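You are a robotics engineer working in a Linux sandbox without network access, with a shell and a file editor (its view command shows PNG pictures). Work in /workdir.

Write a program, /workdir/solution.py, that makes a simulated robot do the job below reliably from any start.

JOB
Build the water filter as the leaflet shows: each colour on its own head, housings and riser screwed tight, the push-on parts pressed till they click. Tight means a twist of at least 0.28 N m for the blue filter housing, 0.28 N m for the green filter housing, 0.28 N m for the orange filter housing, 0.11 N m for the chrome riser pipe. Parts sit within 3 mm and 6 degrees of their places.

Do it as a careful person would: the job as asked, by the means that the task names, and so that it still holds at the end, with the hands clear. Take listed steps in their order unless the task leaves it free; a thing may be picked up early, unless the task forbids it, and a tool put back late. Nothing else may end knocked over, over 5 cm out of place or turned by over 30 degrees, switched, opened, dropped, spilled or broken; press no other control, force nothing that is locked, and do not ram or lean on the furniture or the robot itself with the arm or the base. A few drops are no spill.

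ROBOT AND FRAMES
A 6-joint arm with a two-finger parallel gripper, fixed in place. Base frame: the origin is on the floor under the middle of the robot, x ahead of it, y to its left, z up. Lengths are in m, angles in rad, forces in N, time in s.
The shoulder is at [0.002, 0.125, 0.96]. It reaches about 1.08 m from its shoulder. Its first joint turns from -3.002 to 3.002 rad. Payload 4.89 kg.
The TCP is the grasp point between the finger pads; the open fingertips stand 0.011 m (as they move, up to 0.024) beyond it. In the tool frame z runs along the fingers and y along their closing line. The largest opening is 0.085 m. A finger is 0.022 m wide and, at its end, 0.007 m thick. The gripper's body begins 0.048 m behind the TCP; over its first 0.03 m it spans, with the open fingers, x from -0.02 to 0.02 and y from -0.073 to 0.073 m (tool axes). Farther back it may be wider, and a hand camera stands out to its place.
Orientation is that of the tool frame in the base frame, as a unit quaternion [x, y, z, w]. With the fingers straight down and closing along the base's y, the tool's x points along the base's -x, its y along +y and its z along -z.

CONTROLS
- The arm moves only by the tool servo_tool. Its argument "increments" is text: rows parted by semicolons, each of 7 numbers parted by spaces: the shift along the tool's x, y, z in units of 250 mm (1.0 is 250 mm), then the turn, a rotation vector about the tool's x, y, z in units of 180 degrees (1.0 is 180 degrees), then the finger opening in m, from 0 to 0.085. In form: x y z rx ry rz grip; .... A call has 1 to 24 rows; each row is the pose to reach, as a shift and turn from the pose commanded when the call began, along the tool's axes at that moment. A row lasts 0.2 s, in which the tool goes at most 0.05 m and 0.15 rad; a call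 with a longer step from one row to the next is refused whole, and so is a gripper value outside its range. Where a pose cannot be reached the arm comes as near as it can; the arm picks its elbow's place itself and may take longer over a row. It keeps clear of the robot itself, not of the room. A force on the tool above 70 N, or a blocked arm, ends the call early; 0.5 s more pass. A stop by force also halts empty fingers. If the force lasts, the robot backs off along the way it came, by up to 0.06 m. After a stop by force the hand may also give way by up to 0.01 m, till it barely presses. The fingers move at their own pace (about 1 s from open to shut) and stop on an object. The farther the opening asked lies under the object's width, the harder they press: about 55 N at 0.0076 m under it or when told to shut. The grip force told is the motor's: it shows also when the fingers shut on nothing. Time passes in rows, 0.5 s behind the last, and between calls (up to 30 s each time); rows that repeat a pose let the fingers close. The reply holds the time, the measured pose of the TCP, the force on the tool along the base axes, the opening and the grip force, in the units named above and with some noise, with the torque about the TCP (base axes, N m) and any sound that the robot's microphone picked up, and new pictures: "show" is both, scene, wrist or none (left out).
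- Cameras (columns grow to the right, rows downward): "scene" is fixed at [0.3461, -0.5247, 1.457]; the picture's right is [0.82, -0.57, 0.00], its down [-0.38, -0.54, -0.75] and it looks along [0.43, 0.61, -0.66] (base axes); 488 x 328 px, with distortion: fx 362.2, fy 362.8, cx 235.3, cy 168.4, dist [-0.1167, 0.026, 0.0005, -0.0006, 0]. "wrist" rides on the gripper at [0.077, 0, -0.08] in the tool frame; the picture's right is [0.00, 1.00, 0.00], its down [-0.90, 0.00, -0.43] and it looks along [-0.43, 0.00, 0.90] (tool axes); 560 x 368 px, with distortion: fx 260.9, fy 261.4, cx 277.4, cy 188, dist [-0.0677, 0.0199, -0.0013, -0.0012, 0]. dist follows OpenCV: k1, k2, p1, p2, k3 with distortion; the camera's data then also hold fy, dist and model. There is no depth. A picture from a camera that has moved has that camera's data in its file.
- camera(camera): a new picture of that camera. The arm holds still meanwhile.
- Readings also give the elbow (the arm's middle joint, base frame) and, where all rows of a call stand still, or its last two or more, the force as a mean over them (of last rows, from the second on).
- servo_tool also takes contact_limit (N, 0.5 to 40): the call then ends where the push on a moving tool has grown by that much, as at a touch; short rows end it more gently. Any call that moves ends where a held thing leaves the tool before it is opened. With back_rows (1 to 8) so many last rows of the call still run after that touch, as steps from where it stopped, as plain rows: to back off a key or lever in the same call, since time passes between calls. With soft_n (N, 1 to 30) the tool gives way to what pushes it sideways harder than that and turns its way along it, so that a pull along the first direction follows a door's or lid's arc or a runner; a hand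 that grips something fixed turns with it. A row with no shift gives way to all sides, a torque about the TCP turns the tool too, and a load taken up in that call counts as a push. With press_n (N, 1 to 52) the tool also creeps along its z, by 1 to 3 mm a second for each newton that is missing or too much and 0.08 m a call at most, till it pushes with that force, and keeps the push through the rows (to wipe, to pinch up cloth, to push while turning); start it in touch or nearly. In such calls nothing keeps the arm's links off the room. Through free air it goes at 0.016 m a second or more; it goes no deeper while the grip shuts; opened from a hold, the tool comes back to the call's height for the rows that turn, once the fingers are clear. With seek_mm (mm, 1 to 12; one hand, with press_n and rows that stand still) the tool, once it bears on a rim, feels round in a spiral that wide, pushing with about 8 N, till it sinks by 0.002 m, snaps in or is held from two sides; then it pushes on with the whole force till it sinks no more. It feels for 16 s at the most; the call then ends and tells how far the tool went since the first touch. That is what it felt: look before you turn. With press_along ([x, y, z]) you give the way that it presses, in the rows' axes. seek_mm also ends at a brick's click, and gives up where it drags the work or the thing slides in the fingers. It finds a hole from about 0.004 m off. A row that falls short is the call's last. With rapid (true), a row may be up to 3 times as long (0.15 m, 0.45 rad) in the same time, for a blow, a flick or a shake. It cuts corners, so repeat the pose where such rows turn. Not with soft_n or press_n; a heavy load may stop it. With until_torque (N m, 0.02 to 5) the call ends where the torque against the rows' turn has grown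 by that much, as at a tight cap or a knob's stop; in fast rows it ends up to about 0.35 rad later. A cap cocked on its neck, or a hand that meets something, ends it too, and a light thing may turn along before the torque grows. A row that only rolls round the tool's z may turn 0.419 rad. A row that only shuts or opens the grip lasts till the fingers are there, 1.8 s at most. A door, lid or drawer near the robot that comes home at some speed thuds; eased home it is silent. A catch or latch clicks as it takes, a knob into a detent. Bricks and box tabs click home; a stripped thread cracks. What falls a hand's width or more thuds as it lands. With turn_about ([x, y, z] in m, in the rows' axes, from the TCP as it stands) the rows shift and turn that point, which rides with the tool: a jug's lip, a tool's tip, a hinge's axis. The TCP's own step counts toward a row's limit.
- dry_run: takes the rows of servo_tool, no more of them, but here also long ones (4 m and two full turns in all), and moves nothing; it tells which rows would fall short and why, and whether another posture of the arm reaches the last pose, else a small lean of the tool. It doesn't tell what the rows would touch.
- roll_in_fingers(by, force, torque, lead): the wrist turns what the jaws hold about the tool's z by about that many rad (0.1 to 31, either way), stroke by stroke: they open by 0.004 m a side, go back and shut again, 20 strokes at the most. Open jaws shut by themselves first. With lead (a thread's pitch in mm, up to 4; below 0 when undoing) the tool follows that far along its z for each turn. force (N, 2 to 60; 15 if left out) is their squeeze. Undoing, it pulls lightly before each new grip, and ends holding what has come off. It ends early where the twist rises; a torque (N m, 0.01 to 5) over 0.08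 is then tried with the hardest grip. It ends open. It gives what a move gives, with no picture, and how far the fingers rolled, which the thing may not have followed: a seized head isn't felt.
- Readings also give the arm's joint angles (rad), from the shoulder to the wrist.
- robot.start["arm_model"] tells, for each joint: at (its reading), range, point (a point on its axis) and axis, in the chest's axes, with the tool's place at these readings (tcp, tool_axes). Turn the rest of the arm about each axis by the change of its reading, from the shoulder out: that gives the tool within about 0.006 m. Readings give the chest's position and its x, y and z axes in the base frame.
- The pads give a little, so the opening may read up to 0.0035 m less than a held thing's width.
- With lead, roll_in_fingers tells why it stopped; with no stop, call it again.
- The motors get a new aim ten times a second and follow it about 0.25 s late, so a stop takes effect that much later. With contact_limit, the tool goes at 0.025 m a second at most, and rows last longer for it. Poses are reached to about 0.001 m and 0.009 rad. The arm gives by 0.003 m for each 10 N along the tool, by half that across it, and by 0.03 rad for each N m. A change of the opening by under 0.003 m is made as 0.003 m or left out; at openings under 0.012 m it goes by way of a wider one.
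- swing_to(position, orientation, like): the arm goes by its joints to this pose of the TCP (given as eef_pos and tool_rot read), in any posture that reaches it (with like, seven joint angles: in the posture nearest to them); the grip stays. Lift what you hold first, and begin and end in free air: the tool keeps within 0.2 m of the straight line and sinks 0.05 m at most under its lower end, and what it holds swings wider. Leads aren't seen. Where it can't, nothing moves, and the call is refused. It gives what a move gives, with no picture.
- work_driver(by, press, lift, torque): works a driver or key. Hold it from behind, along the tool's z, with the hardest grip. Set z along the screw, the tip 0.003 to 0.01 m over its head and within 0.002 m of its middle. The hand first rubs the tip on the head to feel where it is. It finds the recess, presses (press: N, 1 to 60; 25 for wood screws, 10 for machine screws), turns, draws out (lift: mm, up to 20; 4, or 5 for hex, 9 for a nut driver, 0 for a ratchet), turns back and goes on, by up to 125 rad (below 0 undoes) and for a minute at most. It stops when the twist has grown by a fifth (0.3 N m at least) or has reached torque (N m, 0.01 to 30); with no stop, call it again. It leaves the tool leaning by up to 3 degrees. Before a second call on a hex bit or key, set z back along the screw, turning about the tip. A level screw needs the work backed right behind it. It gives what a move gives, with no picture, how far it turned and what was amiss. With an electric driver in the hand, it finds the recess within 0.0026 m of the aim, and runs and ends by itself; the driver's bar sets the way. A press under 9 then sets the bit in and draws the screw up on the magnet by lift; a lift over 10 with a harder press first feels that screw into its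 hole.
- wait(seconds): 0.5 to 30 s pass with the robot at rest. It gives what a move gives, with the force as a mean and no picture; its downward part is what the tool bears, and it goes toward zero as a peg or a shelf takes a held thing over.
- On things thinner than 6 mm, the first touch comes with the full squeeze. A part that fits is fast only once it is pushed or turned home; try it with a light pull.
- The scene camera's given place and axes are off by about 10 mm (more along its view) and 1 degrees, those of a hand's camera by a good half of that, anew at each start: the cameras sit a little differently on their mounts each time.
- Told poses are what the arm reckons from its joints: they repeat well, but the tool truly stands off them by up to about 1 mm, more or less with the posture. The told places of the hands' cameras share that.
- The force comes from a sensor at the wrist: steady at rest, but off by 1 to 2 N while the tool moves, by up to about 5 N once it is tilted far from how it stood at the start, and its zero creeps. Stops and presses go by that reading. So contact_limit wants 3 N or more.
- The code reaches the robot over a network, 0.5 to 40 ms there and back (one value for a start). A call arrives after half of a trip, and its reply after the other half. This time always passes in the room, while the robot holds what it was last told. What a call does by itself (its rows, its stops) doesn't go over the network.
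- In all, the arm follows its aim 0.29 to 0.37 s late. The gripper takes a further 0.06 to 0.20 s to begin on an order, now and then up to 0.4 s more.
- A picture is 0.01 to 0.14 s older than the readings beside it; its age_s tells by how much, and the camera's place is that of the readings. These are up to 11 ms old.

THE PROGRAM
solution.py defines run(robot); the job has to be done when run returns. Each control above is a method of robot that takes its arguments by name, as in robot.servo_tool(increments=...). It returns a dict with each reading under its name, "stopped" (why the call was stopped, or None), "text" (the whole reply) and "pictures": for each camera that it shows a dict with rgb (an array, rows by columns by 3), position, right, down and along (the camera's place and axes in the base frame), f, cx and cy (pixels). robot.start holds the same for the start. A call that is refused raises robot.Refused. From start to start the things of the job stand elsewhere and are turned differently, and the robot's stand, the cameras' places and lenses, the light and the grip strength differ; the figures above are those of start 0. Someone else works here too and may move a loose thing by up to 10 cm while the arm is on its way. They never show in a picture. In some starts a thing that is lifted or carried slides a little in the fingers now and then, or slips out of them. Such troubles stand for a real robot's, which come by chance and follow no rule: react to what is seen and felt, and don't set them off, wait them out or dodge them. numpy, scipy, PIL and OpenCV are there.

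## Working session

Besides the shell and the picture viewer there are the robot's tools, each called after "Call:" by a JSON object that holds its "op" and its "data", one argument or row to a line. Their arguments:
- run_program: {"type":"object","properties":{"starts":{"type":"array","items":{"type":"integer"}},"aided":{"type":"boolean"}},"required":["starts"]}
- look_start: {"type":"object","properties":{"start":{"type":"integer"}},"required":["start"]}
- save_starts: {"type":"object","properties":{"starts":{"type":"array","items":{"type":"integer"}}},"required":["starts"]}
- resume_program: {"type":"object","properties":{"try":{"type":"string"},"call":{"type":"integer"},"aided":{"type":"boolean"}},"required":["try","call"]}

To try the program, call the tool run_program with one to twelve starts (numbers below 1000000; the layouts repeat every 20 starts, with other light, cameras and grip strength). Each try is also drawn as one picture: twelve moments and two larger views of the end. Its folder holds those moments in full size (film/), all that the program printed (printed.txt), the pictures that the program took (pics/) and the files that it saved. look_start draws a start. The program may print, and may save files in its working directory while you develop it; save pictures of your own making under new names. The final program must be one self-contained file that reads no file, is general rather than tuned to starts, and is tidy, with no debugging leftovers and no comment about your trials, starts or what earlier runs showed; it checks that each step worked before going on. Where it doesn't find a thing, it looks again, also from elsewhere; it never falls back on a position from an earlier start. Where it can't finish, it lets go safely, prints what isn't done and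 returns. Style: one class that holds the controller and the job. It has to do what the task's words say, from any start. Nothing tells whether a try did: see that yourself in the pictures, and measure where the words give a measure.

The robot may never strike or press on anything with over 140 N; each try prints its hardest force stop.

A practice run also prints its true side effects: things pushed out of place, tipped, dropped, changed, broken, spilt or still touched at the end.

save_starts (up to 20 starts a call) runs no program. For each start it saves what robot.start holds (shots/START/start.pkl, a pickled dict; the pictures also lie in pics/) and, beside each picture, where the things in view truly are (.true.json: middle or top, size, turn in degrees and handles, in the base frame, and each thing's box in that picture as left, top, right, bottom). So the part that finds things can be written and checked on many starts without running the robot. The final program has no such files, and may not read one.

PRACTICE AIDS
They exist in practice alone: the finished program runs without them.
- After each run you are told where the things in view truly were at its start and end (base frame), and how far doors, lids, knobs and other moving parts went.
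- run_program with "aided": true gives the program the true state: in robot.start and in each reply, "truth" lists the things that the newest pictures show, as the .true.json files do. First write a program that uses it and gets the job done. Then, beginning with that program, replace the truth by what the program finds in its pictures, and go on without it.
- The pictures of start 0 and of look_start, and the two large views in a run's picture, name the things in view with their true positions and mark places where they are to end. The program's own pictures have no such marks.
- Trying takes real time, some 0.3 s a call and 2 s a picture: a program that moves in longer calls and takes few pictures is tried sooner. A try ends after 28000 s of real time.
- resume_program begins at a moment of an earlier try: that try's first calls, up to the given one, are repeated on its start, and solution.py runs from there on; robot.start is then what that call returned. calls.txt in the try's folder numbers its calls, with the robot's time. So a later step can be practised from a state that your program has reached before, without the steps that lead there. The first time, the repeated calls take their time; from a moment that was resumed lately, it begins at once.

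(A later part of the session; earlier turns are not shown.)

```bash
cd /workdir; cat src/b_parts.py; cat src/c_arm.py
```

```text
def colour_map(view, name):
    """How much each pixel looks like a named surface, from 0 to 1."""
    if name not in view.maps:
        if name in HUES:
            match, saturation = hue_match(view.image / view.white, name)
            view.maps[name] = match * np.clip((saturation - HUES[name][2]) / 0.2, 0, 1)
        else:
            window = int(0.04 * view.focal[0] / max(view.camera[2, 3] - view.table, 0.15)) * 2 + 1
            around = np.log(cv2.medianBlur(np.uint8(view.image), window) + np.float32(12))
            change = np.log(view.image + 12) - around
            light = change.mean(2)
            contrast = cv2.morphologyEx(light, cv2.MORPH_GRADIENT, np.ones((5, 5)))
            grey = np.clip((change[..., 2] - change[..., 0] - 0.04) / 0.12, 0, 1)
            view.maps.update(black=np.clip((-light - 0.3) / 0.35, 0, 1), grey=grey,
                             chrome=np.minimum(np.clip((contrast - 0.25) / 0.6, 0, 0.75) + 0.6 * grey, 1),
                             rim=np.clip((contrast - 0.06) / 0.12, 0, 1))
    return view.maps[name]


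def skin_points(solids, spacing):
    """Points all over the solids' flanks and ends."""
    points = []
    for solid in solids:
        span, radius = solid[3:6] - solid[:3], solid[6:8].max()
        spokes = circle(max(6, int(2 * np.pi * radius / spacing)))[:, :2] @ np.array(across(unit(span)))
        for t in np.linspace(0, 1, int(norm(span) / spacing) + 2):
            r = solid[6] + (solid[7] - solid[6]) * t
            for ring in np.arange(r, 0, -spacing) if t in (0, 1) else (r,):
                points.append(solid[:3] + span * t + spokes * ring)
    return np.vstack(points)


def paint_out(view, clouds):
    """A copy of the view in which these convex clouds of points count as not seen."""
    clear = view.clear.copy()
    for cloud in clouds:
        hull = cv2.convexHull(np.int32(project(view, cloud)))
        cv2.fillConvexPoly(clear, hull, 0)
        cv2.polylines(clear, [hull], True, 0, 4)
    return SimpleNamespace(**{**vars(view), "clear": clear})


CELL = 2 * MM


def stencil(layers, margin):
    """What a thing looks like from above: for each group of solids its height and a weight mask.

    The mask is positive on the solids and negative in a band round them.
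    """
    clouds = [skin_points(solids, MM) for solids in layers]
    half = int(max(norm(c[:, :2], axis=1).max() for c in clouds) / CELL) + 6
    masks = np.zeros((len(clouds), 2 * half + 1, 2 * half + 1), bool)
    for mask, cloud in zip(masks, clouds):
        mask[tuple(np.round(cloud[:, 1::-1] / CELL).astype(int).T + half)] = True
    away = np.array([ndimage.distance_transform_edt(~mask) for mask in masks])
    result = []
    for i, cloud in enumerate(clouds):
        band = (away.argmin(0) == i) & (away[i] > margin) & (away[i] <= margin + 2)
        top = cloud[:, 2].max()
        height = top - min(0.3 * np.ptp(cloud[:, 2]), 5 * MM)
        result.append((height, np.float32(masks[i] / masks[i].sum() - band / max(band.sum(), 1)) / len(clouds)))
    return result


# ---------------------------------------------------------------------------------------- parts
BASE_HEIGHT = 32 * MM
BASE_HALF = np.array([155, 60]) * MM
HEAD_X = {"blue": -92, "green": -9, "orange": 74}
HEAD_Y, DOT_Y, HEAD_TOP = 16, -26, 15
DOTS = np.vstack([lathe([(0, 0.2, 7, 7)], (x, DOT_Y, 0)) for x in HEAD_X.values()])
BASE_PEGS = np.vstack([lathe([(0, HEAD_TOP, 23, 23), (HEAD_TOP, 27, 6, 6)], (x, HEAD_Y, 0)) for x in HEAD_X.values()]
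                      + [lathe([(0, height, r, r)], at) for at, r, height in
                         (((-133, -34, 0), 5, 10.5), ((33, -41, 0), 4.5, 12), ((132, -4, 0), 6, 13))])
RING_RADIUS, CORD = 25.15 * MM, 2 * MM
TRAY_FLOOR, TRAY_RIM, POST_TOP = 6 * MM, 14 * MM, 23 * MM
POSTS = np.vstack([lathe([(6, 23, 22.8, 22.8)], (x, -81, 0)) for x in (-76, 0, 76)])
TRAY_PEGS = np.vstack([lathe([(6, 16, 4.5, 4.5)], (x, 79, 0)) for x in (-70, 0, 75)])
TRAY_HALVES = {"fittings": np.array([120, 125]) * MM, "housings": np.array([120, 110]) * MM}
SPOUT_BEND = [(0, 0, 36), (0, 0, 54), (0, -3.7, 63), (0, -12, 66.5), (0, -44, 66.5), (0, -52, 63), (0, -55, 55),
              (0, -55, 42)]
ELBOW = np.vstack([lathe([(0, 28.5, 9.5, 9.5), (28.5, 30, 9.5, 8.5)]),
                   lathe([(0, 20, 6.4, 6.4), (20, 25, 4, 4)], (0, 0, 22.5), -Y)])
SPOUT_BODY = lathe([(0, 34, 12.5, 12.5), (34, 36, 12.5, 10.5)])


RING_CORD = circle(24)[np.arange(-1, 24)] * RING_RADIUS / MM + 2 * Z


def kind(edges, patches, radius, length, holds=(), entry=0, bulk=None):
    """A kind of part: the solids whose edges show, those that show its colour, and those it fills.

    entry is how far above its seat it first meets what it goes over.
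    """
    return SimpleNamespace(edges=edges, patches=patches, bulk=edges if bulk is None else bulk,
                           radius=radius * MM, length=length * MM, holds=holds, entry=entry * MM)


def hold(width, span, heights, cost=0.0, offset=0.0):
    """A place to grip: its width, its stretch of the axis and heights to aim at, in mm.

    With an offset its middle lies that far along y, and the fingers have to close that way.
    """
    return SimpleNamespace(width=width * MM, span=np.array(span) * MM, heights=np.array(heights) * MM,
                           cost=cost, offset=offset * MM)


KINDS = {
    "knob": kind(lathe([(0, 21, 11.8, 11.8), (21, 22, 11.8, 10.8)]), [lathe([(0, 22, 11.5, 11.5)])], 12, 22,
                 [hold(23.6, (1, 21), (13, 18))], 12),
    "elbow": kind(ELBOW, [ELBOW], 9.5, 30,
                  [hold(19, (1, 28), (20, 9, 4)), hold(34.5, (19.5, 25.5), (22.5,), 1.0, -7.75)], 10.5),
    "ring": kind(None, [tube(RING_CORD, 1.5)], 27.2, 4, entry=22, bulk=tube(RING_CORD, 2)),
    "cartridge": kind(lathe([(0, 14, 17.5, 17.5), (14, 68, 17, 17), (68, 76.5, 17.5, 17.5), (76.5, 78, 17.5, 16)]),
                      [lathe([(0, 14, 17, 17)]), lathe([(68, 78, 17, 17)])], 17.5, 78,
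                      [hold(35, (1, 77), (66, 45))], 12),
    "riser": kind(lathe([(0, 19, 12.8, 12.8), (19, 22, 12.8, 8), (22, 118, 8, 8), (118, 130, 4.4, 4.4)]),
                  [lathe([(0, 22, 12.8, 12.8)]), lathe([(85, 122, 8, 8)])], 13, 130,
                  [hold(16, (25, 117), (105, 65))], 13),
    "housing": kind(lathe([(0, 22, 27.3, 27.3), (92, 102, 26.8, 26.8), (102, 105, 26.8, 24), (105, 113, 4.5, 4.5)]),
                    [lathe([(0, 22, 27, 27)]), lathe([(92, 105, 26.5, 26.5)])], 27.3, 105,
                    [hold(53.6, (92, 102), (97,)), hold(53, (25, 90), (55,), 3.0)], 90,
                    lathe([(0, 105, 27.3, 27.3), (105, 113, 4.5, 4.5)])),
    "cap": kind(lathe([(0, 14, 9, 9), (14, 15, 9, 8)]), [lathe([(0, 15, 8.5, 8.5)])], 9, 15,
                [hold(18, (1, 14), (8, 13))], 8),
    "spout": kind(np.vstack([SPOUT_BODY, tube(SPOUT_BEND, 3.5)]),
                  [lathe([(0, 36, 10, 10)]), tube(SPOUT_BEND[1:], 3.5)], 12.5, 36,
                  [hold(25, (1, 34), (24, 12)), hold(10, (38, 54), (46,), 5.0)], 12,
                  np.vstack([SPOUT_BODY, tube(SPOUT_BEND, 5)])),
}
ARMED = ("elbow", "spout")
TALL = ("housing", "cartridge", "riser")
# Screwed parts: the fingers' squeeze (N), the twist to reach (N m), the lead (mm), and how far
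# below the part's top the fingertips grip.
THREADS = {"riser": (15, 0.16, 1.5, 38 * MM), "housing": (25, 0.4, 3.0, 13 * MM)}
# The leaflet's steps in their order: part, colour and seat on the base (mm).
STEPS = [("knob", "black", (33, -41, 0)), ("elbow", "grey", (-133, -34, 0)),
         *(("ring", "black", (x, HEAD_Y, 0)) for x in HEAD_X.values()),
         *(("cartridge", colour, (x, HEAD_Y, HEAD_TOP)) for colour, x in HEAD_X.items()),
         ("riser", "chrome", (132, -4, 0)),
         *(("housing", colour, (x, HEAD_Y, 3.5)) for colour, x in HEAD_X.items()),
         *(("cap", "red", (x, HEAD_Y, 108.5)) for x in HEAD_X.values()),
         ("spout", "chrome", (132, -4, 118))]
PLAINEST_FIRST = ("housing", "cartridge", "cap", "ring", "knob", "riser", "spout", "elbow")


def stances(name):
    """The ways a part rests on a level floor at the origin, and the turns about the vertical to try."""
    shape, turns = KINDS[name], np.arange(36) * np.pi / 18
    found = [(np.eye(4), turns if name in ARMED else [0.0])]
    if name != "ring":
        for roll in {"elbow": (0.16, np.pi - 0.16), "spout": (0.07, np.pi - 0.07)}.get(name, (0.0,)):
            R = rot(np.pi / 2 * Y) @ rot((np.pi + roll) * Z)
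            found.append((pose([-shape.length / 2, 0, shape.radius], R), turns))
    return found


def middle_of(name, T):
    return apply(T, KINDS[name].length / 2 * Z)


def end_for_end(name, T):
    return T @ pose(KINDS[name].length * Z, rot(np.pi * X))


def grasp(cost, tool, width, margin, standoff, family):
    """A way to grip: the tool's pose in the part's frame. A family differs only by a turn of the part."""
    return SimpleNamespace(cost=cost, tool=tool, width=width, opening=round(width + margin, 4),
                           standoff=standoff, family=family)


def body_grasps(name, T, floor):
    """Ways to grip a part with the pads on two sides of its axis, the fingertips clear of the floor."""
    up, upright = T[2, :3], T[2, 2] > 0.9
    level = azimuth(up) + np.pi / 2 if tilt(T) > 0.3 else 0.0 if name in ARMED else azimuth(T[1, :3])
    for place, turn, pitch in itertools.product(KINDS[name].holds, level + np.arange(24) * np.pi / 12,
                                                range(-165, 181, 15)):
        closing = heading(turn)
        R = rot(np.radians(pitch) * closing) @ np.c_[np.cross(Z, closing), closing, -Z]
        lean = np.degrees(np.arccos(np.clip(-R[:, 2] @ up, -1, 1)))
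        if abs(closing @ up) > 0.55 or lean > 63 or (place.offset and abs(closing[1]) < 0.97):
            continue
        posture = 0.08 * lean if upright else 0.04 * abs(abs(pitch) - 45) + 0.1 * max(lean - 45, 0)
        posture += place.cost + 6 * abs(closing @ up) + 0.4 * (1 + T[0, :3] @ R[:, 0])
        tip, centre = fingertip(place.width), closing * closing[1] * place.offset
        ends = np.array([(x, y * (place.width / 2 + 0.012), tip) for x in (-0.011, 0.011) for y in (-1, 1)])
        line = np.outer(np.arange(place.span[0] + MM / 2, place.span[1], MM), Z)
        for height, x in itertools.product(place.heights, (0, -5.5 * MM, 5.5 * MM)):
            touching = pose(centre + height * Z - R @ [x, 0, tip], R)
            deepest = (apply(T @ touching, ends)[:, 2].min() - floor - 1.8 * MM) / np.cos(np.radians(lean))
            across_pad, _, along_pad = ((line - touching[:3, 3]) @ R).T
            standoff = 0.035 + (max(KINDS[name].length - height, 0) if upright else 0)
            for bite in {round(min(b * MM, deepest), 4) for b in (17, 10, 6, 4, 2.5)}:
                contact = np.sum((abs(across_pad) < 10 * MM) & (abs(tip + bite - along_pad - 0.016) < 0.015))
                if contact < 5 or bite < 1.5 * MM:
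                    continue
                cost = posture + 0.35 * max(min(len(line), 14) - contact, 0) + 60 * abs(x)
                cost += 0.1 * max(7 - bite / MM, 0) ** 2 + 30 * abs(place.heights[0] - height)
                for margin, dearer in ((12 * MM, 0), (7 * MM, 2.5)):
                    yield grasp(cost + dearer, shifted(touching, bite * R[:, 2]), place.width, margin, standoff,
                                (place.width, pitch, height, x, bite, margin, turn if name in ARMED else 0))


def wall_grasps(T, floor):
    """Ways to pinch a ring by its cord, at its highest point if it leans."""
    up = T[2, :3]
    for turn, side, lean in itertools.product(azimuth(up) + np.arange(12) * np.pi / 6, (-1, 1), (0, 0.17)):
        point = apply(T, (RING_RADIUS - 1.25 * MM) * heading(turn) + CORD * Z)
        outward = unit(T[:3, :3] @ heading(turn) * [1, 1, 0])
        R = hanging(azimuth(side * outward) - np.pi / 2, lean * np.cross(outward, Z))
        depth = min(3.5 * MM, point[2] - floor - 0.3 * MM)
        drop = RING_RADIUS * (norm(up[:2]) - heading(turn) @ up)
        if drop < 1.2 * MM and (tilt(T) > 0.25 or not lean):
            cost = 3 * abs(tilt(T) / 2 - lean) + 0.4 * (1 + R[0, 0])
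            yield grasp(cost, inv(T) @ pose(point + (depth - fingertip(0.005)) * R[:, 2], R),
                        5.5 * MM, 9.5 * MM, 0.03, (turn, side, lean))


def righting(ways):
    """Those grasps that come from above once the part is upright."""
    return [way for way in ways if way.tool[2, 2] < -0.25]

ARM_GIVE = np.array([0.15, 0.15, 0.3]) * MM  # for each newton along the tool's axes


class FilterBuilder:
    """The arm's controller and the job."""

    def __init__(self, robot):
        self.robot = robot
        self.reply = robot.start
        self.grip = 0.085
        model = robot.start["arm_model"]
        self.joints = [i for i, (low, high) in enumerate(model["range"]) if high > low]
        chest = np.array(robot.start["chest position"])
        self.limits = np.array(model["range"])[self.joints]
        self.rest_angles = np.array(model["at"])[self.joints]
        self.rest_points = np.array(model["point"])[self.joints] + chest
        self.rest_axes = unit(np.array(model["axis"])[self.joints])
        self.rest_tool = pose(np.array(model["tcp"]) + chest, self.tool[:3, :3])
        self.correction = np.eye(4)  # from the camera's told pose to its true one
        self.white = np.ones(3, np.float32)
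        self.base, self.table = None, 0.0
        self.trays = {}
        self.parts = [SimpleNamespace(name=name, colour=colour, seat=pose(np.array(seat) * MM), pose=None,
                                      fast=False, done=False) for name, colour, seat in STEPS]
        self.held, self.in_hand = None, np.eye(4)  # the part in the fingers, and its pose in the tool's frame
        self.way, self.taken_from = None, np.eye(4)  # its grasp, and where it was
        self.clicked = False
        self.mount = inv(self.tool) @ self.make_view(robot.start).told

    # ------------------------------------------------------------------------------ kinematics
    @property
    def tool(self):
        return pose(self.reply["eef_pos"], Rotation.from_quat(self.reply["tool_rot"]).as_matrix())

    @property
    def angles(self):
        return np.array(self.reply["joint angles"])[self.joints]

    def forward(self, angles):
        """The tool's pose, and a point on each joint's axis with that axis."""
        T, points, axes = np.eye(4), [], []
        for axis, point, change in zip(self.rest_axes, self.rest_points, angles - self.rest_angles):
            points.append(apply(T, point))
            axes.append(T[:3, :3] @ axis)
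            R = rot(axis * change)
            T = T @ pose(point - R @ point, R)
        return T @ self.rest_tool, np.array(points), np.array(axes)

    def solve(self, T):
        """Joint angles for a pose in the arm's present posture, or None if it is out of easy reach."""
        angles = self.rest_angles.copy()
        turn = azimuth(T[:3, 3]) - azimuth(self.rest_tool[:3, 3])
        angles[0] += turn
        angles[5] += turn - wrap(yaw_and_lean(T[:3, :3])[0] - yaw_and_lean(self.rest_tool[:3, :3])[0])
        for _ in range(25):
            now, points, axes = self.forward(angles)
            error = np.r_[T[:3, 3] - now[:3, 3], 0.3 * rotvec(T[:3, :3] @ now[:3, :3].T)]
            if norm(error) < 0.3 * MM:
                angles[5] = wrap(angles[5])
                inside = (angles > self.limits[:, 0] + 0.2).all() and (angles < self.limits[:, 1] - 0.2).all()
                return angles if inside and angles[2] > 0.33 else None
            J = np.vstack([np.cross(axes, now[:3, 3] - points).T, 0.3 * axes.T])
            step = np.linalg.solve(J.T @ J + 1e-4 * np.eye(6), J.T @ error)
            angles += step * min(1, 0.4 / abs(step).max())
        return None

    def within_reach(self, T):
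        """The pose, leant outward and turned as little as the arm needs; None if that doesn't help."""
        outward = np.cross(unit(T[:3, 3] * [1, 1, 0]), Z)
        for lean, turn in itertools.product(np.arange(0, 0.9, 0.1), (0, 0.35, -0.35)):
            leant = pose(T[:3, 3], rot(outward * lean) @ T[:3, :3] @ rot(turn * Z))
            if self.solve(leant) is not None:
                return leant
        return None

    def arc(self, start, goal):
        """Poses along a straight line, turning the way round that keeps the last joint in its range."""
        (yaw0, lean0), (yaw1, lean1) = yaw_and_lean(start[:3, :3]), yaw_and_lean(goal[:3, :3])
        q0, q1 = (self.angles if q is None else q for q in (self.solve(start), self.solve(goal)))
        turn = wrap(yaw1 - yaw0, (q1[0] - q1[5]) - (q0[0] - q0[5]))
        shift = goal[:3, 3] - start[:3, 3]
        count = int(max(norm(shift) / 0.045, (abs(turn) + norm(lean1 - lean0)) / 0.135)) + 1
        return [pose(start[:3, 3] + s * shift, hanging(yaw0 + s * turn, lean0 + s * (lean1 - lean0)))
                for s in np.arange(1, count + 1) / count]

    # --------------------------------------------------------------------------- keeping clear
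    def surroundings(self, ignored=None, wary=False):
        """What the hand has to keep clear of: floors and walls as boxes, and solids.

        The leaflet leans somewhere behind the base and the trays, and the window is to their left.
        Wary, the space in which a tall part could stand counts as filled while one is unaccounted for.
        """
        if self.base is None:
            return None
        floors = [box(self.base, (-2, -2, -1), (2, 2, -BASE_HEIGHT)),
                  box(self.base, (*-BASE_HALF, -BASE_HEIGHT), (*BASE_HALF, 0))]
        if wary and any(p.pose is None for p in self.parts if p.name in TALL):
            floors.append(box(self.base, (-2, -2, -1), (2, 2, 0.135 - BASE_HEIGHT)))
        solids = [placed(self.base, BASE_PEGS)]
        solids += [self.bulk(p) for p in self.parts if p.pose is not None and p is not ignored]
        walls, backs, left = [], [0.09] * 3, -0.55
        for name, T in self.trays.items():
            w, d = TRAY_HALVES[name]
            floors.append(box(T, (-w, -d, 0), (w, d, TRAY_FLOOR)))
            for low, high in (((-w, -d), (0.003 - w, d)), ((w - 0.003, -d), (w, d)),
                              ((-w, -d), (w, 0.003 - d)), ((-w, d - 0.003), (w, d))):
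                walls.append(box(T, (*low, 0), (*high, TRAY_RIM)))
            if name == "fittings":
                solids.append(placed(T, np.vstack([POSTS, TRAY_PEGS])))
            corners = apply(inv(self.base) @ T, list(itertools.product((-w, w), (-d, d), (0,))))
            side = 2 if corners[:, 0].mean() > 0 else 0
            backs[side] = max(backs[side], corners[:, 1].max() + 0.02)
            left = min(left, corners[:, 0].min() - 0.08)
        for back, (low, high) in zip(backs, ((-2, -0.14), (-0.14, 0.14), (0.14, 2))):
            leaning = self.base @ pose([0, back, -BASE_HEIGHT], rot(-0.54 * X))
            walls.append(box(leaning, (low, 0, 0), (high, 0.3, 0.32)))
        walls.append(box(self.base, (-2, -2, -1), (left, 2, 1)))
        return SimpleNamespace(floors=np.array(floors), walls=np.array(walls), solids=np.vstack(solids))

    @staticmethod
    def gaps(world, balls):
        """The least distance of the balls from the floors, and from everything else."""
        points, radii = balls[:, :3], balls[:, 3]
        ends = world.solids[:, :6].reshape(-1, 2, 3)
        near = ((ends.max(1) > (points - radii[:, None]).min(0) - 0.06)
                & (ends.min(1) < (points + radii[:, None]).max(0) + 0.06)).all(1)
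        others = box_distance(world.walls, points)
        if near.any():
            others = np.minimum(others, solid_distance(world.solids[near], points))
        return (box_distance(world.floors, points) - radii).min(), (others - radii).min()

    def arm_balls(self, T):
        """Balls that cover the forearm and the wrist at this pose of the tool; None out of reach."""
        angles = self.solve(T)
        if angles is None:
            return None
        elbow, first, second = self.forward(angles)[1][2:5]
        last = apply(T, HAND_BALLS[3, :3])
        return np.c_[np.vstack([np.linspace(elbow, first, 5), np.linspace(first, second, 3)[1:], (second + last) / 2]),
                     [0.06, 0.05, 0.05, 0.05, 0.065, 0.045, 0.065, 0.045]]

    def clearance(self, world, T):
        """The room left round the arm, the hand and what it holds, with the tool at T."""
        arm = self.arm_balls(T)
        if arm is None or world is None:
            return -1.0 if arm is None else 1.0
        hand = hand_balls(round(max(self.grip, self.reply["opening"]), 3))
        if self.held is not None:
            skin = skin_points(KINDS[self.held.name].bulk, 8 * MM)
            hand = np.vstack([hand, as_balls(apply(self.in_hand, skin))])
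        return min(*self.gaps(world, moved(T, hand)), *self.gaps(world, arm))

    def floor_under(self, point):
        world = self.surroundings()
        tops = world.floors[:, 0, 2] + world.floors[:, 4, 2]
        return max(top for floor, top in zip(world.floors, tops)
                   if box_distance(floor[None], np.array([[*point[:2], top]]))[0] < MM)

    # ---------------------------------------------------------------------------------- motion
    def servo(self, rows, **options):
        """Runs rows of (shift, rotation vector) in the tool's axes; returns why it stopped early."""
        text = "; ".join(" ".join(f"{v:.6f}" for v in (*row[:3] / 0.25, *row[3:] / np.pi, self.grip)) for row in rows)
        self.reply = self.robot.servo_tool(increments=text, **options)
        self.clicked |= any(sound in self.reply["text"] for sound in ("snap", "click"))
        if self.held is not None and ("left the tool" in self.reply["text"] or self.reply["opening"] < 2 * MM):
            self.held.pose, self.held = None, None
            raise RuntimeError("it slipped out of the fingers")
        return self.reply["stopped"]

    def follow(self, poses, step=0.046, turn=0.14, **options):
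        """Goes through the poses; returns why it stopped early."""
        path, last = [], self.tool
        for goal in poses:
            shift, spin = goal[:3, 3] - last[:3, 3], rotvec(last[:3, :3].T @ goal[:3, :3])
            count = int(max(norm(shift) / step, norm(spin) / turn)) + 1
            path += [pose(last[:3, 3] + s * shift, last[:3, :3] @ rot(s * spin))
                     for s in np.arange(1, count + 1) / count]
            last = goal
        path.append(last)
        while path:
            rows = [self.step_to(T) for T in path[:24]]
            lead = int(max(norm(rows[0][:3]) / 0.049, norm(rows[0][3:]) / 0.148))
            if lead:
                path.insert(0, self.tool @ nudge(rows[0] / (lead + 1)))
                continue
            if self.servo(rows, **options):
                return self.reply["text"]
            path = path[24:]
        return None

    def step_to(self, goal):
        step = inv(self.tool) @ goal
        return np.r_[step[:3, 3], rotvec(step[:3, :3])]

    def reach(self, goal):
        """A short move that ends right on the pose; it gives way to a touch."""
        self.follow([goal], contact_limit=7)
        for _ in range(3):
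            error = self.step_to(goal)
            if norm(error[:3]) > 4 * MM:
                raise RuntimeError("the hand met something on its way")
            if norm(error[:3]) < 0.4 * MM and norm(error[3:]) < 0.005:
                break
            self.servo([0.6 * error] * 2)

    def travel(self, goal):
        """Goes up, across and down to the goal, no higher than it must to keep clear."""
        world, start = self.surroundings(self.held, wary=True), self.tool
        needs = [min(self.clearance(world, T) - MM, 5 * MM) for T in (start, goal)]
        best, route = -0.016, None
        for top in min(start[2, 3], goal[2, 3]) + np.arange(0, 0.4, 0.03):
            up, over = (self.within_reach(shifted(T, max(top - T[2, 3], 0) * Z)) for T in (start, goal))
            if up is None or over is None:
                break
            legs = [self.arc(start, up), [up] + self.arc(up, over), [over] + self.arc(over, goal)]
            spare = np.inf
            for need, T in ((n, T) for n, leg in zip((0.02, *needs), (legs[1], legs[0], legs[2])) for T in leg):
                spare = min(spare, (self.clearance(world, T) - need) * (1 if need > 0.01 else 4))
                if spare < best:
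                    break
            if spare > best:
                best, route = spare, [T for leg in legs for T in leg]
            if spare >= 0:
                break
        if best < 0: dev("travel spare", best)  # DEV
        if route is None:
            raise RuntimeError("there is no free way for the arm")
        if self.follow(route):
            dev(self.reply["text"])  # DEV
            raise RuntimeError("the arm was stopped on its way")

        self.grip = float(np.clip(opening, 0, 0.085))
        self.servo([np.zeros(6)] * 3)
        return self.reply["opening"]

    def still_force(self):
        self.servo([np.zeros(6)] * 3)
        return np.array(self.reply.get("mean force", self.reply["force"]))

    def bear(self, zero, sink=0.0, relieve=(1, 1, 0)):
        """One step down that gives way to the force along the chosen axes; returns the force after it."""
        R = self.tool[:3, :3]
        give = ARM_GIVE * (R.T @ ((self.reply["force"] - zero) * relieve))
        self.servo([np.r_[0.8 * give - sink * R[2], np.zeros(3)]] * 2)
        return self.reply["force"] - zero

    def relax(self, zero):
        for _ in range(4):
            if norm(self.reply["force"] - zero) > 2.5:
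                self.bear(zero, relieve=(1, 1, 1))
```

```bash
cd /workdir; cat src/d_look.py; cat src/e_find.py
```

```text
    # --------------------------------------------------------------------------------- looking
    def make_view(self, reply):
        picture = reply["pictures"]["wrist"]
        U, _, V = np.linalg.svd(np.array([picture["right"], picture["down"], picture["along"]]).T)
        told = pose(picture["position"], U @ V)
        view = SimpleNamespace(image=cv2.GaussianBlur(np.float32(picture["rgb"]), (0, 0), 0.7),
                               focal=np.array([picture["f"], picture.get("fy", picture["f"])]),
                               centre=np.array([picture["cx"], picture["cy"]]),
                               dist=np.array(picture.get("dist", np.zeros(5)), float),
                               told=told, camera=told @ self.correction, tool=self.tool,
                               opening=self.reply["opening"], white=self.white, table=self.table, maps={})
        self.mask_fingers(view)
        return view

    @staticmethod
    def mask_fingers(view):
        view.clear = np.zeros(view.image.shape[:2], np.float32)
        view.clear[3:-3, 3:-3] = 1
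        for side in (-1, 1):
            links = np.array([b[:3] + b[3] * d for b in linkage_balls(view.opening) if b[1] * side > 0
                              for d in (X, Y, -Y, Z)])
            for points in (finger_points(view.opening, side), links):
                hull = cv2.convexHull(np.int32(project(view, apply(view.tool, points))))
                cv2.fillConvexPoly(view.clear, hull, 0)
                cv2.polylines(view.clear, [hull], True, 0, 7)

    def snap(self):
        return self.make_view(self.robot.camera(camera="wrist"))

    def view_from(self, target, distance, yaw, lean=(0, 0, 0), aim=-0.12):
        """A picture of the target from this far, or from as much farther as the room demands.

        aim is how far below the picture's middle the target is to lie.
        """
        outward = np.cross(unit(target * [1, 1, 0]), Z)
        camera, world = self.mount @ self.correction, self.surroundings(self.held, wary=True)
        for farther, more in itertools.product(np.arange(0, 0.25, 0.03), np.arange(0, 0.8, 0.1)):
            R = hanging(yaw, lean + more * outward)
            T = pose(target - R @ (camera[:3, 3] + (distance + farther) * camera[:3, :3] @ unit(Z + aim * Y)), R)
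            if self.clearance(world, T) > 0.02:
                self.travel(T)
                break
        return self.snap()

    def views_round(self, target, distance, turns=(-1.1, 0, 1.1)):
        ahead = azimuth(self.base[:3, 1])
        if wrap(yaw_and_lean(self.tool[:3, :3])[0] - ahead) > 0:
            turns = turns[::-1]
        return [self.view_from(target, distance, ahead + turn) for turn in turns]

    # -------------------------------------------------------------------------------- the base
    def spot_base(self, view, radius, y, height):
        """The base's pose from three round marks in a row, blue, green and orange, or None."""
        spots = [round_spots(view, colour) for colour in HEAD_X]
        if not all(len(s) for s in spots):
            return None
        eye = view.camera[:3, 3]
        rays = [on_plane(view, s[:, :2], eye[2] - 1) - eye for s in spots]
        sizes = [s[:, 2] / view.focal[0] * (r @ view.camera[:3, 2]) for s, r in zip(spots, rays)]
        blue, green, orange = rays[0][:, None, None], rays[1][None, :, None], rays[2][None, None]
        depth = (HEAD_X["orange"] - HEAD_X["blue"]) * MM / (norm(orange - blue, axis=-1) + 1e-6)
        error = norm((blue + orange) / 2 - green, axis=-1) * depth / (4 * MM)
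        for size in np.ix_(*sizes):
            error = error + abs(np.log(size * depth / radius)) / 0.3
        error = error + np.maximum(depth - 0.8, 0) / 0.03
        if self.base is not None:
            error = error + abs(eye[2] - depth - height - self.base[2, 3]) / 0.03
        i, j, k = np.unravel_index(error.argmin(), error.shape)
        if error[i, j, k] > 3.5:
            return None
        R = rot(azimuth(rays[2][k] - rays[0][i]) * Z)
        return pose(eye + rays[1][j] * depth[i, 0, k] - R @ [HEAD_X["green"] * MM, y * MM, height], R)

    def find_base(self):
        """Looks down on the work top from several places until the three heads show."""
        height = self.tool[2, 3] + 0.08
        self.follow([shifted(self.tool, 0.08 * Z)])
        for reach, bearing in itertools.product((0.56, 0.68, 0.45), (0.25, -0.15, 0.65, -0.55)):
            self.travel(pose(reach * heading(bearing) + height * Z, hanging(bearing - 0.25)))
            base = self.spot_base(self.snap(), 24 * MM, HEAD_Y, 12 * MM)
            if base is not None and self.calibrate(base):
                return
        raise RuntimeError("the filter base was not found")

    def calibrate(self, base):
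        """Finds the base's pose and the camera's true place on the hand from the base's three dots."""
        dots = DOTS[:, :3]
        ahead, side = azimuth(base[:3, 1]), -base[:3, 0]
        x = np.r_[base[:3, 3], azimuth(base[:3, 0]), np.zeros(6)]
        first, spread = x.copy(), np.array([0.03, 0.03, 0.03, 0.1] + [0.02] * 3 + [0.03] * 3)
        views, marks = [], []

        def model(y):
            return pose(y[:3], rot(y[3] * Z)), nudge(y[4:])

        def misses(y):
            T, correction = model(y)
            return np.concatenate([project(v, apply(T, dot), v.told @ correction) - pixel
                                   for v, dot, pixel in marks] + [(y - first) / spread])

        for distance, turn, lean in ((0.3, 0, 0), (0.27, 0.7, 0), (0.24, 1.4, 0), (0.26, 2.4, -0.2), (0.23, 0, -0.45),
                                     (0.2, 0, 0), (0.27, 0, 0.3), (0.27, -0.7, 0), (0.23, -1.4, 0)):
            T, self.correction = model(x)
            view = self.view_from(apply(T, dots[1]), distance, ahead + turn, lean * side)
            views.append(view)
            for colour, dot in zip(HEAD_X, dots):
                spots, place = round_spots(view, colour), apply(T, dot)
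                radius = 7 * MM * view.focal[0] / norm(place - view.camera[:3, 3])
                spots = spots[abs(np.log(spots[:, 2] / radius)) < 0.4]
                off = norm(spots[:, :2] - project(view, place), axis=1)
                if len(spots) and off.min() < 3 * radius:
                    marks.append((view, dot, spots[off.argmin(), :2]))
            x = least_squares(misses, x, loss="soft_l1", x_scale=spread).x
        x, found = fit(views, model, x, spread, (3, 2, 1.5), solids=DOTS)
        dev('cal', len(marks), found, np.round(x, 4))  # DEV
        if len(marks) < 15 or found < 0.3:
            self.correction = np.eye(4)
            return False
        self.base, self.correction = model(x)
        self.table = self.base[2, 3] - BASE_HEIGHT
        bare = apply(self.base, [(u * MM, -0.04, 0) for u in (-105, -70, -50, -30, 0, 60, 90, 120)])
        white = np.median(np.vstack([sample(v.image, project(v, bare)) for v in views]), axis=0)
        self.white = np.float32(white / white.max())
        return True

    def set_base(self, T):
        self.base = T
        for part in self.parts:
            if part.done:
                part.pose = T @ part.seat

    def blockers(self, *ignored):
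        solids = [np.zeros((0, 9))]
        for part in self.parts:
            if part is self.held:
                part.pose = self.tool @ self.in_hand
            if part.pose is not None and not any(part is other for other in ignored):
                solids.append(self.bulk(part))
        return np.vstack(solids)

    def track_base(self, views, start=None):
        """Refines the base's pose by its dots, its pegs and what is built on it; False if they aren't there."""
        start = self.base if start is None else start
        built = [p for p in self.parts if p.done and p.name in ("knob", "cartridge", "housing", "cap")]
        solids = np.vstack([DOTS, BASE_PEGS] + [placed(p.seat, KINDS[p.name].edges) for p in built])

        def model(y):
            return start @ pose(y[:3], rot(y[3] * Z)), self.correction

        blockers = self.blockers(*built)
        x, found = fit(views, model, np.zeros(4), (3 * MM, 3 * MM, 0.2 * MM, 0.01), (6, 4, 2, 1.5), blockers, solids)
        T = model(x)[0]
        tints = []
        for view, (colour, dot) in itertools.product(views, zip(HEAD_X, DOTS)):
            points = apply(T, dot[3:6] + 4.5 * MM * circle(8))
            points = points[in_sight(view, points, self.blockers())]
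            tints += list(sample(colour_map(view, colour), project(view, points)))
        dev("   base", (x * 1000).round(1), "found %.2f" % found, "tint %.2f" % np.mean(tints or [-1]), len(tints))  # DEV
        if found < 0.2 or (len(tints) > 5 and np.mean(tints) < 0.2):
            return False
        self.set_base(pose([*T[:2, 3], self.base[2, 3]], T[:3, :3]))
        return True

    def check_base(self, views):
        """Keeps the base's pose true, and looks for the base again if it has been moved.

        Returns whether the views showed it where it was.
        """
        if self.track_base(views):
            return True
        ahead, middle = azimuth(self.base[:3, 1]), apply(self.base, DOTS[1, :3])
        for distance, turn in itertools.product((0.33, 0.42), (0, 0.5, -0.5)):
            view = self.view_from(middle, distance, ahead + turn, aim=0.3)
            guess = self.spot_base(view, 7 * MM, DOT_Y, 0.0)
            if guess is not None:
                ray = apply(guess, DOTS[1, :3]) - view.camera[:3, 3]
                guess = shifted(guess, ray * (self.base[2, 3] - guess[2, 3]) / ray[2])
            if self.track_base([view], guess):
                return False
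        raise RuntimeError("the filter base is not where it was")

    # ------------------------------------------------------------------------- finding the parts
    def search(self, views, colour, layers, turns, floor, area, margin=1.0, count=3):
        """Slides and turns a thing's look from above over the bench; returns the best (score, pose).

        The views are laid over each other at the height of each layer, where only what truly is
        at that height agrees with itself. area is (middle, half width, half depth) along the base.
        """
        frame = pose([*area[0][:2], floor], self.base[:3, :3])
        xs, ys = (np.arange(-half, half, CELL, dtype=np.float32) for half in area[1:])
        cells = np.stack([*np.meshgrid(xs, ys), np.zeros((len(ys), len(xs)))], -1)
        scores = np.zeros((len(turns), len(ys), len(xs)), np.float32)
        for height, mask in stencil(layers, margin):
            coarse = apply(frame, cv2.resize(cells, None, fx=0.25, fy=0.25) + height * Z)
            total, weight = 0.0, 0.2
            for view in views:
                pixels = cv2.resize(np.float32(project(view, coarse)), scores.shape[:0:-1])
                seen = cv2.remap(view.clear, pixels, None, cv2.INTER_LINEAR)
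                total = total + seen * cv2.remap(colour_map(view, colour), pixels, None, cv2.INTER_LINEAR)
                weight = weight + seen
            middle = (len(mask) // 2,) * 2
            for score, turn in zip(scores, turns):
                turned = cv2.warpAffine(mask, cv2.getRotationMatrix2D(middle, -np.degrees(turn), 1), mask.shape)
                score += cv2.filter2D(total / weight, -1, turned, borderType=cv2.BORDER_CONSTANT)
        found = []
        for _ in range(count):
            k, j, i = np.unravel_index(scores.argmax(), scores.shape)
            found.append((float(scores[k, j, i]), frame @ pose(cells[j, i], rot(turns[k] * Z))))
            alike = abs(wrap(np.array(turns) - turns[k])) < 0.7
            scores[alike, max(j - 6, 0):j + 7, max(i - 6, 0):i + 7] = -1
        return found

    def settle(self, views, name, T, spread, reaches=(5, 3, 2, 1.5), blockers=()):
        """Fits a part's pose to the views; spread is along and about the part's own axes."""
        middle = pose(KINDS[name].length / 2 * Z)
        x, found = fit(views, lambda y: (T @ middle @ nudge(y) @ inv(middle), self.correction), np.zeros(6),
                       spread, reaches, blockers, KINDS[name].edges)
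        return T @ middle @ nudge(x) @ inv(middle), found

    @staticmethod
    def likeness(views, name, colour, T, blockers=()):
        """How much of the part's visible skin has its colour."""
        points = apply(T, skin_points(np.vstack(KINDS[name].patches), 3 * MM))
        own, values = placed(T, KINDS[name].bulk if name != "ring" else KINDS[name].patches[0]), []
        for view in views:
            seen = in_sight(view, points, blockers) & ~hidden(own, points, view.camera[:3, 3], skin=1.2 * MM)
            values += list(sample(colour_map(view, colour), project(view, points[seen])))
        return float(np.sum(values) / max(len(values), 10))

    @staticmethod
    def best_views(views, point, count):
        """The views that show a point from nearest."""
        shown = [v for v in views if in_sight(v, point + 0.012 * circle(4)).all()]
        return sorted(shown, key=lambda v: norm(v.camera[:3, 3] - point))[:count]

    @staticmethod
    def resting_spread(name, T):
        """How far off a guess at a resting part may be, along and about the part's own axes."""
        if name == "ring":
            return [4 * MM] * 3 + [0.15, 0.15, 1e-4]
        if tilt(T) < 0.8:
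            return [4 * MM, 4 * MM, 3 * MM, 0.004, 0.004, 0.15 if name in ARMED else 1e-4]
        return [4 * MM] * 3 + ([0.1, 0.05, 0.1] if name in ARMED else [0.08, 0.08, 1e-4])

    def rate(self, views, part, T, blockers=(), spread=None, reaches=(5, 3, 2, 1.5)):
        """Fits a guess at a part's pose to the views; returns how well it shows there, and the pose."""
        near = self.best_views(views, middle_of(part.name, T), 4)
        spread = self.resting_spread(part.name, T) if spread is None else spread
        T, edges = self.settle(near, part.name, T, spread, reaches, blockers)
        return edges * self.likeness(near, part.name, part.colour, T, blockers), T

    def guesses(self, views, part, floors, area, count):
        """Poses at which the views seem to show the part, each with the strength of its match."""
        for floor, (stance, turns) in itertools.product(floors, stances(part.name)):
            layers = [placed(stance, patch) for patch in KINDS[part.name].patches]
            if stance[2, 2] > 0.5 and part.name in ("cartridge", "housing"):
                layers = layers[-1:]
            margin = 2.0 if part.colour == "chrome" else 1.0
            for score, T in self.search(views, part.colour, layers, turns, floor, area, margin, count):
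                if score > 0.12:
                    yield score, T @ stance

    @staticmethod
    def bulk(part):
        return placed(part.pose, KINDS[part.name].bulk)

    def without(self, views, parts):
        """The views with these parts painted out."""
        clouds = [skin_points(solid[None], 5 * MM) for p in parts if p.pose is not None for solid in self.bulk(p)]
        return [paint_out(view, clouds) for view in views]

    def is_free(self, part, T):
        """Whether the part could be at T without running through another."""
        core = apply(T, KINDS[part.name].patches[0][:, :6].reshape(-1, 2, 3).mean(1))
        least = CORD if part.name == "ring" else KINDS[part.name].radius / 2
        others = self.blockers(part)
        return not len(others) or solid_distance(others, core).min() > least

    def locate(self, views, wanted, area, on_base=False):
        """Sets the poses of those wanted parts that show in the area."""
        if on_base:
            covered = [skin_points(solid[None], 5 * MM) for solid in placed(self.base, np.vstack([BASE_PEGS, DOTS]))]
        else:
            covered = [apply(self.base, list(itertools.product(*np.outer(BASE_HALF, (-1, 1)), (-BASE_HEIGHT, 0.012))))]
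        views = self.without([paint_out(view, covered) for view in views], self.parts)
        wanted = sorted(wanted, key=lambda p: PLAINEST_FIRST.index(p.name))
        for (name, _), group in itertools.groupby(wanted, lambda p: (p.name, p.colour)):
            group = list(group)
            floors = [self.base[2, 3] if on_base else self.table + 4 * MM]
            if name == "ring":
                floors.append(floors[0] + 13 * MM)
            found = []
            for match, T in self.guesses(views, group[0], floors, area, len(group) + (4 if name in ARMED else 2)):
                score, T = self.rate(views, group[0], T)
                found.append((score * np.sqrt(match), T))
            for part in group:
                score, T = max((f for f in found if self.is_free(part, f[1])), key=lambda f: f[0], default=(0, None))
                dev("  found", name, part.colour, "%.2f" % score, off(self, part, T))  # DEV
                if score > 0.07:
                    part.pose = T
                    views = self.without(views, [part])

    def find_trays(self, views, area):
        """The two trays, by their rims; the fittings' tray also by its three posts."""
        self.trays = {}
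        for name, half in TRAY_HALVES.items():
            corners = (half / MM - 1.5) * np.array([(1, 1), (-1, 1), (-1, -1), (1, -1), (1, 1)])
            layers = [tube(np.c_[corners, np.full(5, 11.0)], 1.5)]
            if name == "fittings":
                layers.append(np.vstack([tube(circle(24)[np.arange(-1, 24)] * 24 + post[3:6] / MM - 3 * Z, 1.5)
                                         for post in POSTS]))
            turns = np.radians(np.arange(0, 360 if name == "fittings" else 180, 2))
            hits = self.search(views, "rim", layers, turns, self.table, area, margin=3.0, count=8)
            hits = [(s, T) for s, T in hits if all(norm(T[:2, 3] - o[:2, 3]) > 0.15
                                                   for n, o in self.trays.items() if n != name)]
            dev('tray', name, [round(s, 2) for s, T in hits[:2]])  # DEV
            if hits and hits[0][0] > 0.2:
                self.trays[name] = hits[0][1]
        if "fittings" in self.trays:
            T = self.trays["fittings"]
            tops = POSTS.copy()
            tops[:, 2] = tops[:, 5] - 0.2 * MM
            x, found = fit(self.best_views(views, apply(T, POSTS[1, 3:6]), 4),
                           lambda y: (T @ pose([y[0], y[1], 0], rot(y[2] * Z)), self.correction),
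                           np.zeros(3), (3 * MM, 3 * MM, 0.02), (3, 2, 1.5), solids=tops)
            self.trays["fittings"] = T @ pose([x[0], x[1], 0], rot(x[2] * Z))

    def survey(self, variant=0):
        """Looks over the whole bench for the trays and the loose parts; each variant from other places."""
        loose = [p for p in self.parts if not p.done]
        for part in loose:
            part.pose = None
        self.set_grip(0.085)
        self.check_base([self.view_from(apply(self.base, DOTS[1, :3]), 0.3, azimuth(self.base[:3, 1]))])
        yaw = azimuth(self.base[:3, 1]) + (0, 0.5, -0.5)[variant % 3]
        xs, rows = np.linspace(-0.38, 0.38, 6), (-0.11, 0.05) if variant == 0 else (-0.2, -0.06, 0.08)
        spots = [apply(self.base, [x, y, -BASE_HEIGHT]) for k, y in enumerate(rows) for x in xs[::(-1) ** k]]
        views = [self.view_from(spot, 0.33, yaw) for spot in spots]
        area = (self.base[:3, 3], 0.56, 0.27 if variant == 0 else 0.34)
        self.find_trays(views, area)
        for T in self.trays.values():
            for y in (-0.03, 0.07):
                views += self.views_round(T[:3, 3] + y * self.base[:3, 1], 0.28, (-1.0, 0, 1.0) if y > 0 else (0,))
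        self.locate(views, loose, area)
        missing = [p for p in loose if p.pose is None]
        if missing:
            views += self.views_round(self.base[:3, 3], 0.28)
            self.locate(views, missing, (self.base[:3, 3], 0.17, 0.08), on_base=True)

    def recognise(self, views, part):
        """Sets a part's pose from close views of where it was; False if it isn't there."""
        name, middle, blockers = part.name, middle_of(part.name, part.pose), self.blockers(part)
        if norm((apply(inv(self.base), middle) - part.seat[:3, 3])[:2]) < 8 * MM and tilt(part.pose) < 0.5:
            self.check_base(views)
            blockers = np.vstack([self.blockers(part), placed(self.base, BASE_PEGS[:6] if name == "ring" else DOTS)])
            tries = [part.pose, self.base @ part.seat]
            if name == "ring":
                tries += [shifted(tries[1], height * Z) for height in (5 * MM, 10 * MM, 15 * MM)]
            spread = None if name == "ring" else [2 * MM, 2 * MM, 3 * MM, 0.02, 0.02, 0.1 if name in ARMED else 1e-4]
            rated = [self.rate(views, part, T, blockers, spread) for T in tries]
        else:
            others = [p for p in self.parts if p is not part]
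            found = self.guesses(self.without(views, others), part, [self.floor_under(middle)], (middle, 0.05, 0.05), 3)
            tries = [part.pose] + [T for _, T in found]
            if name not in ARMED:
                tries += [end_for_end(name, T) for T in tries if tilt(T) > 0.8]
            rated = [self.rate(views, part, T, blockers) for T in tries]
        score, T = max((r for r in rated if self.is_free(part, r[1])), key=lambda r: r[0], default=(0, None))
        dev("  seen", name, [round(r[0], 2) for r in rated], off(self, part, T))  # DEV
        part.pose = T if score > 0.08 else None
        return part.pose is not None

    def inspect(self, part):
        """Finds a part from close by, and looks over the whole bench when it isn't where it was."""
        for variant in (0, 1, 2, None):
            if part.pose is not None:
                self.grip = 0.085
                views = self.views_round(middle_of(part.name, part.pose), 0.17 + KINDS[part.name].length / 2)
                if self.recognise(views, part):
                    self.refresh_neighbours(views, part)
                    return views
            if variant is not None:
                self.survey(variant)
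        raise LookupError(f"the {part.colour} {part.name} is nowhere to be seen")

    def refresh_neighbours(self, views, part):
        skin = skin_points(self.bulk(part), 8 * MM)
        for other in self.parts:
            if other is not part and other.pose is not None and not other.done:
                if solid_distance(self.bulk(other), skin).min() < 0.03:
                    score, T = self.rate(views, other, other.pose, self.blockers(other))
                    if score > 0.1:
                        other.pose = T
```

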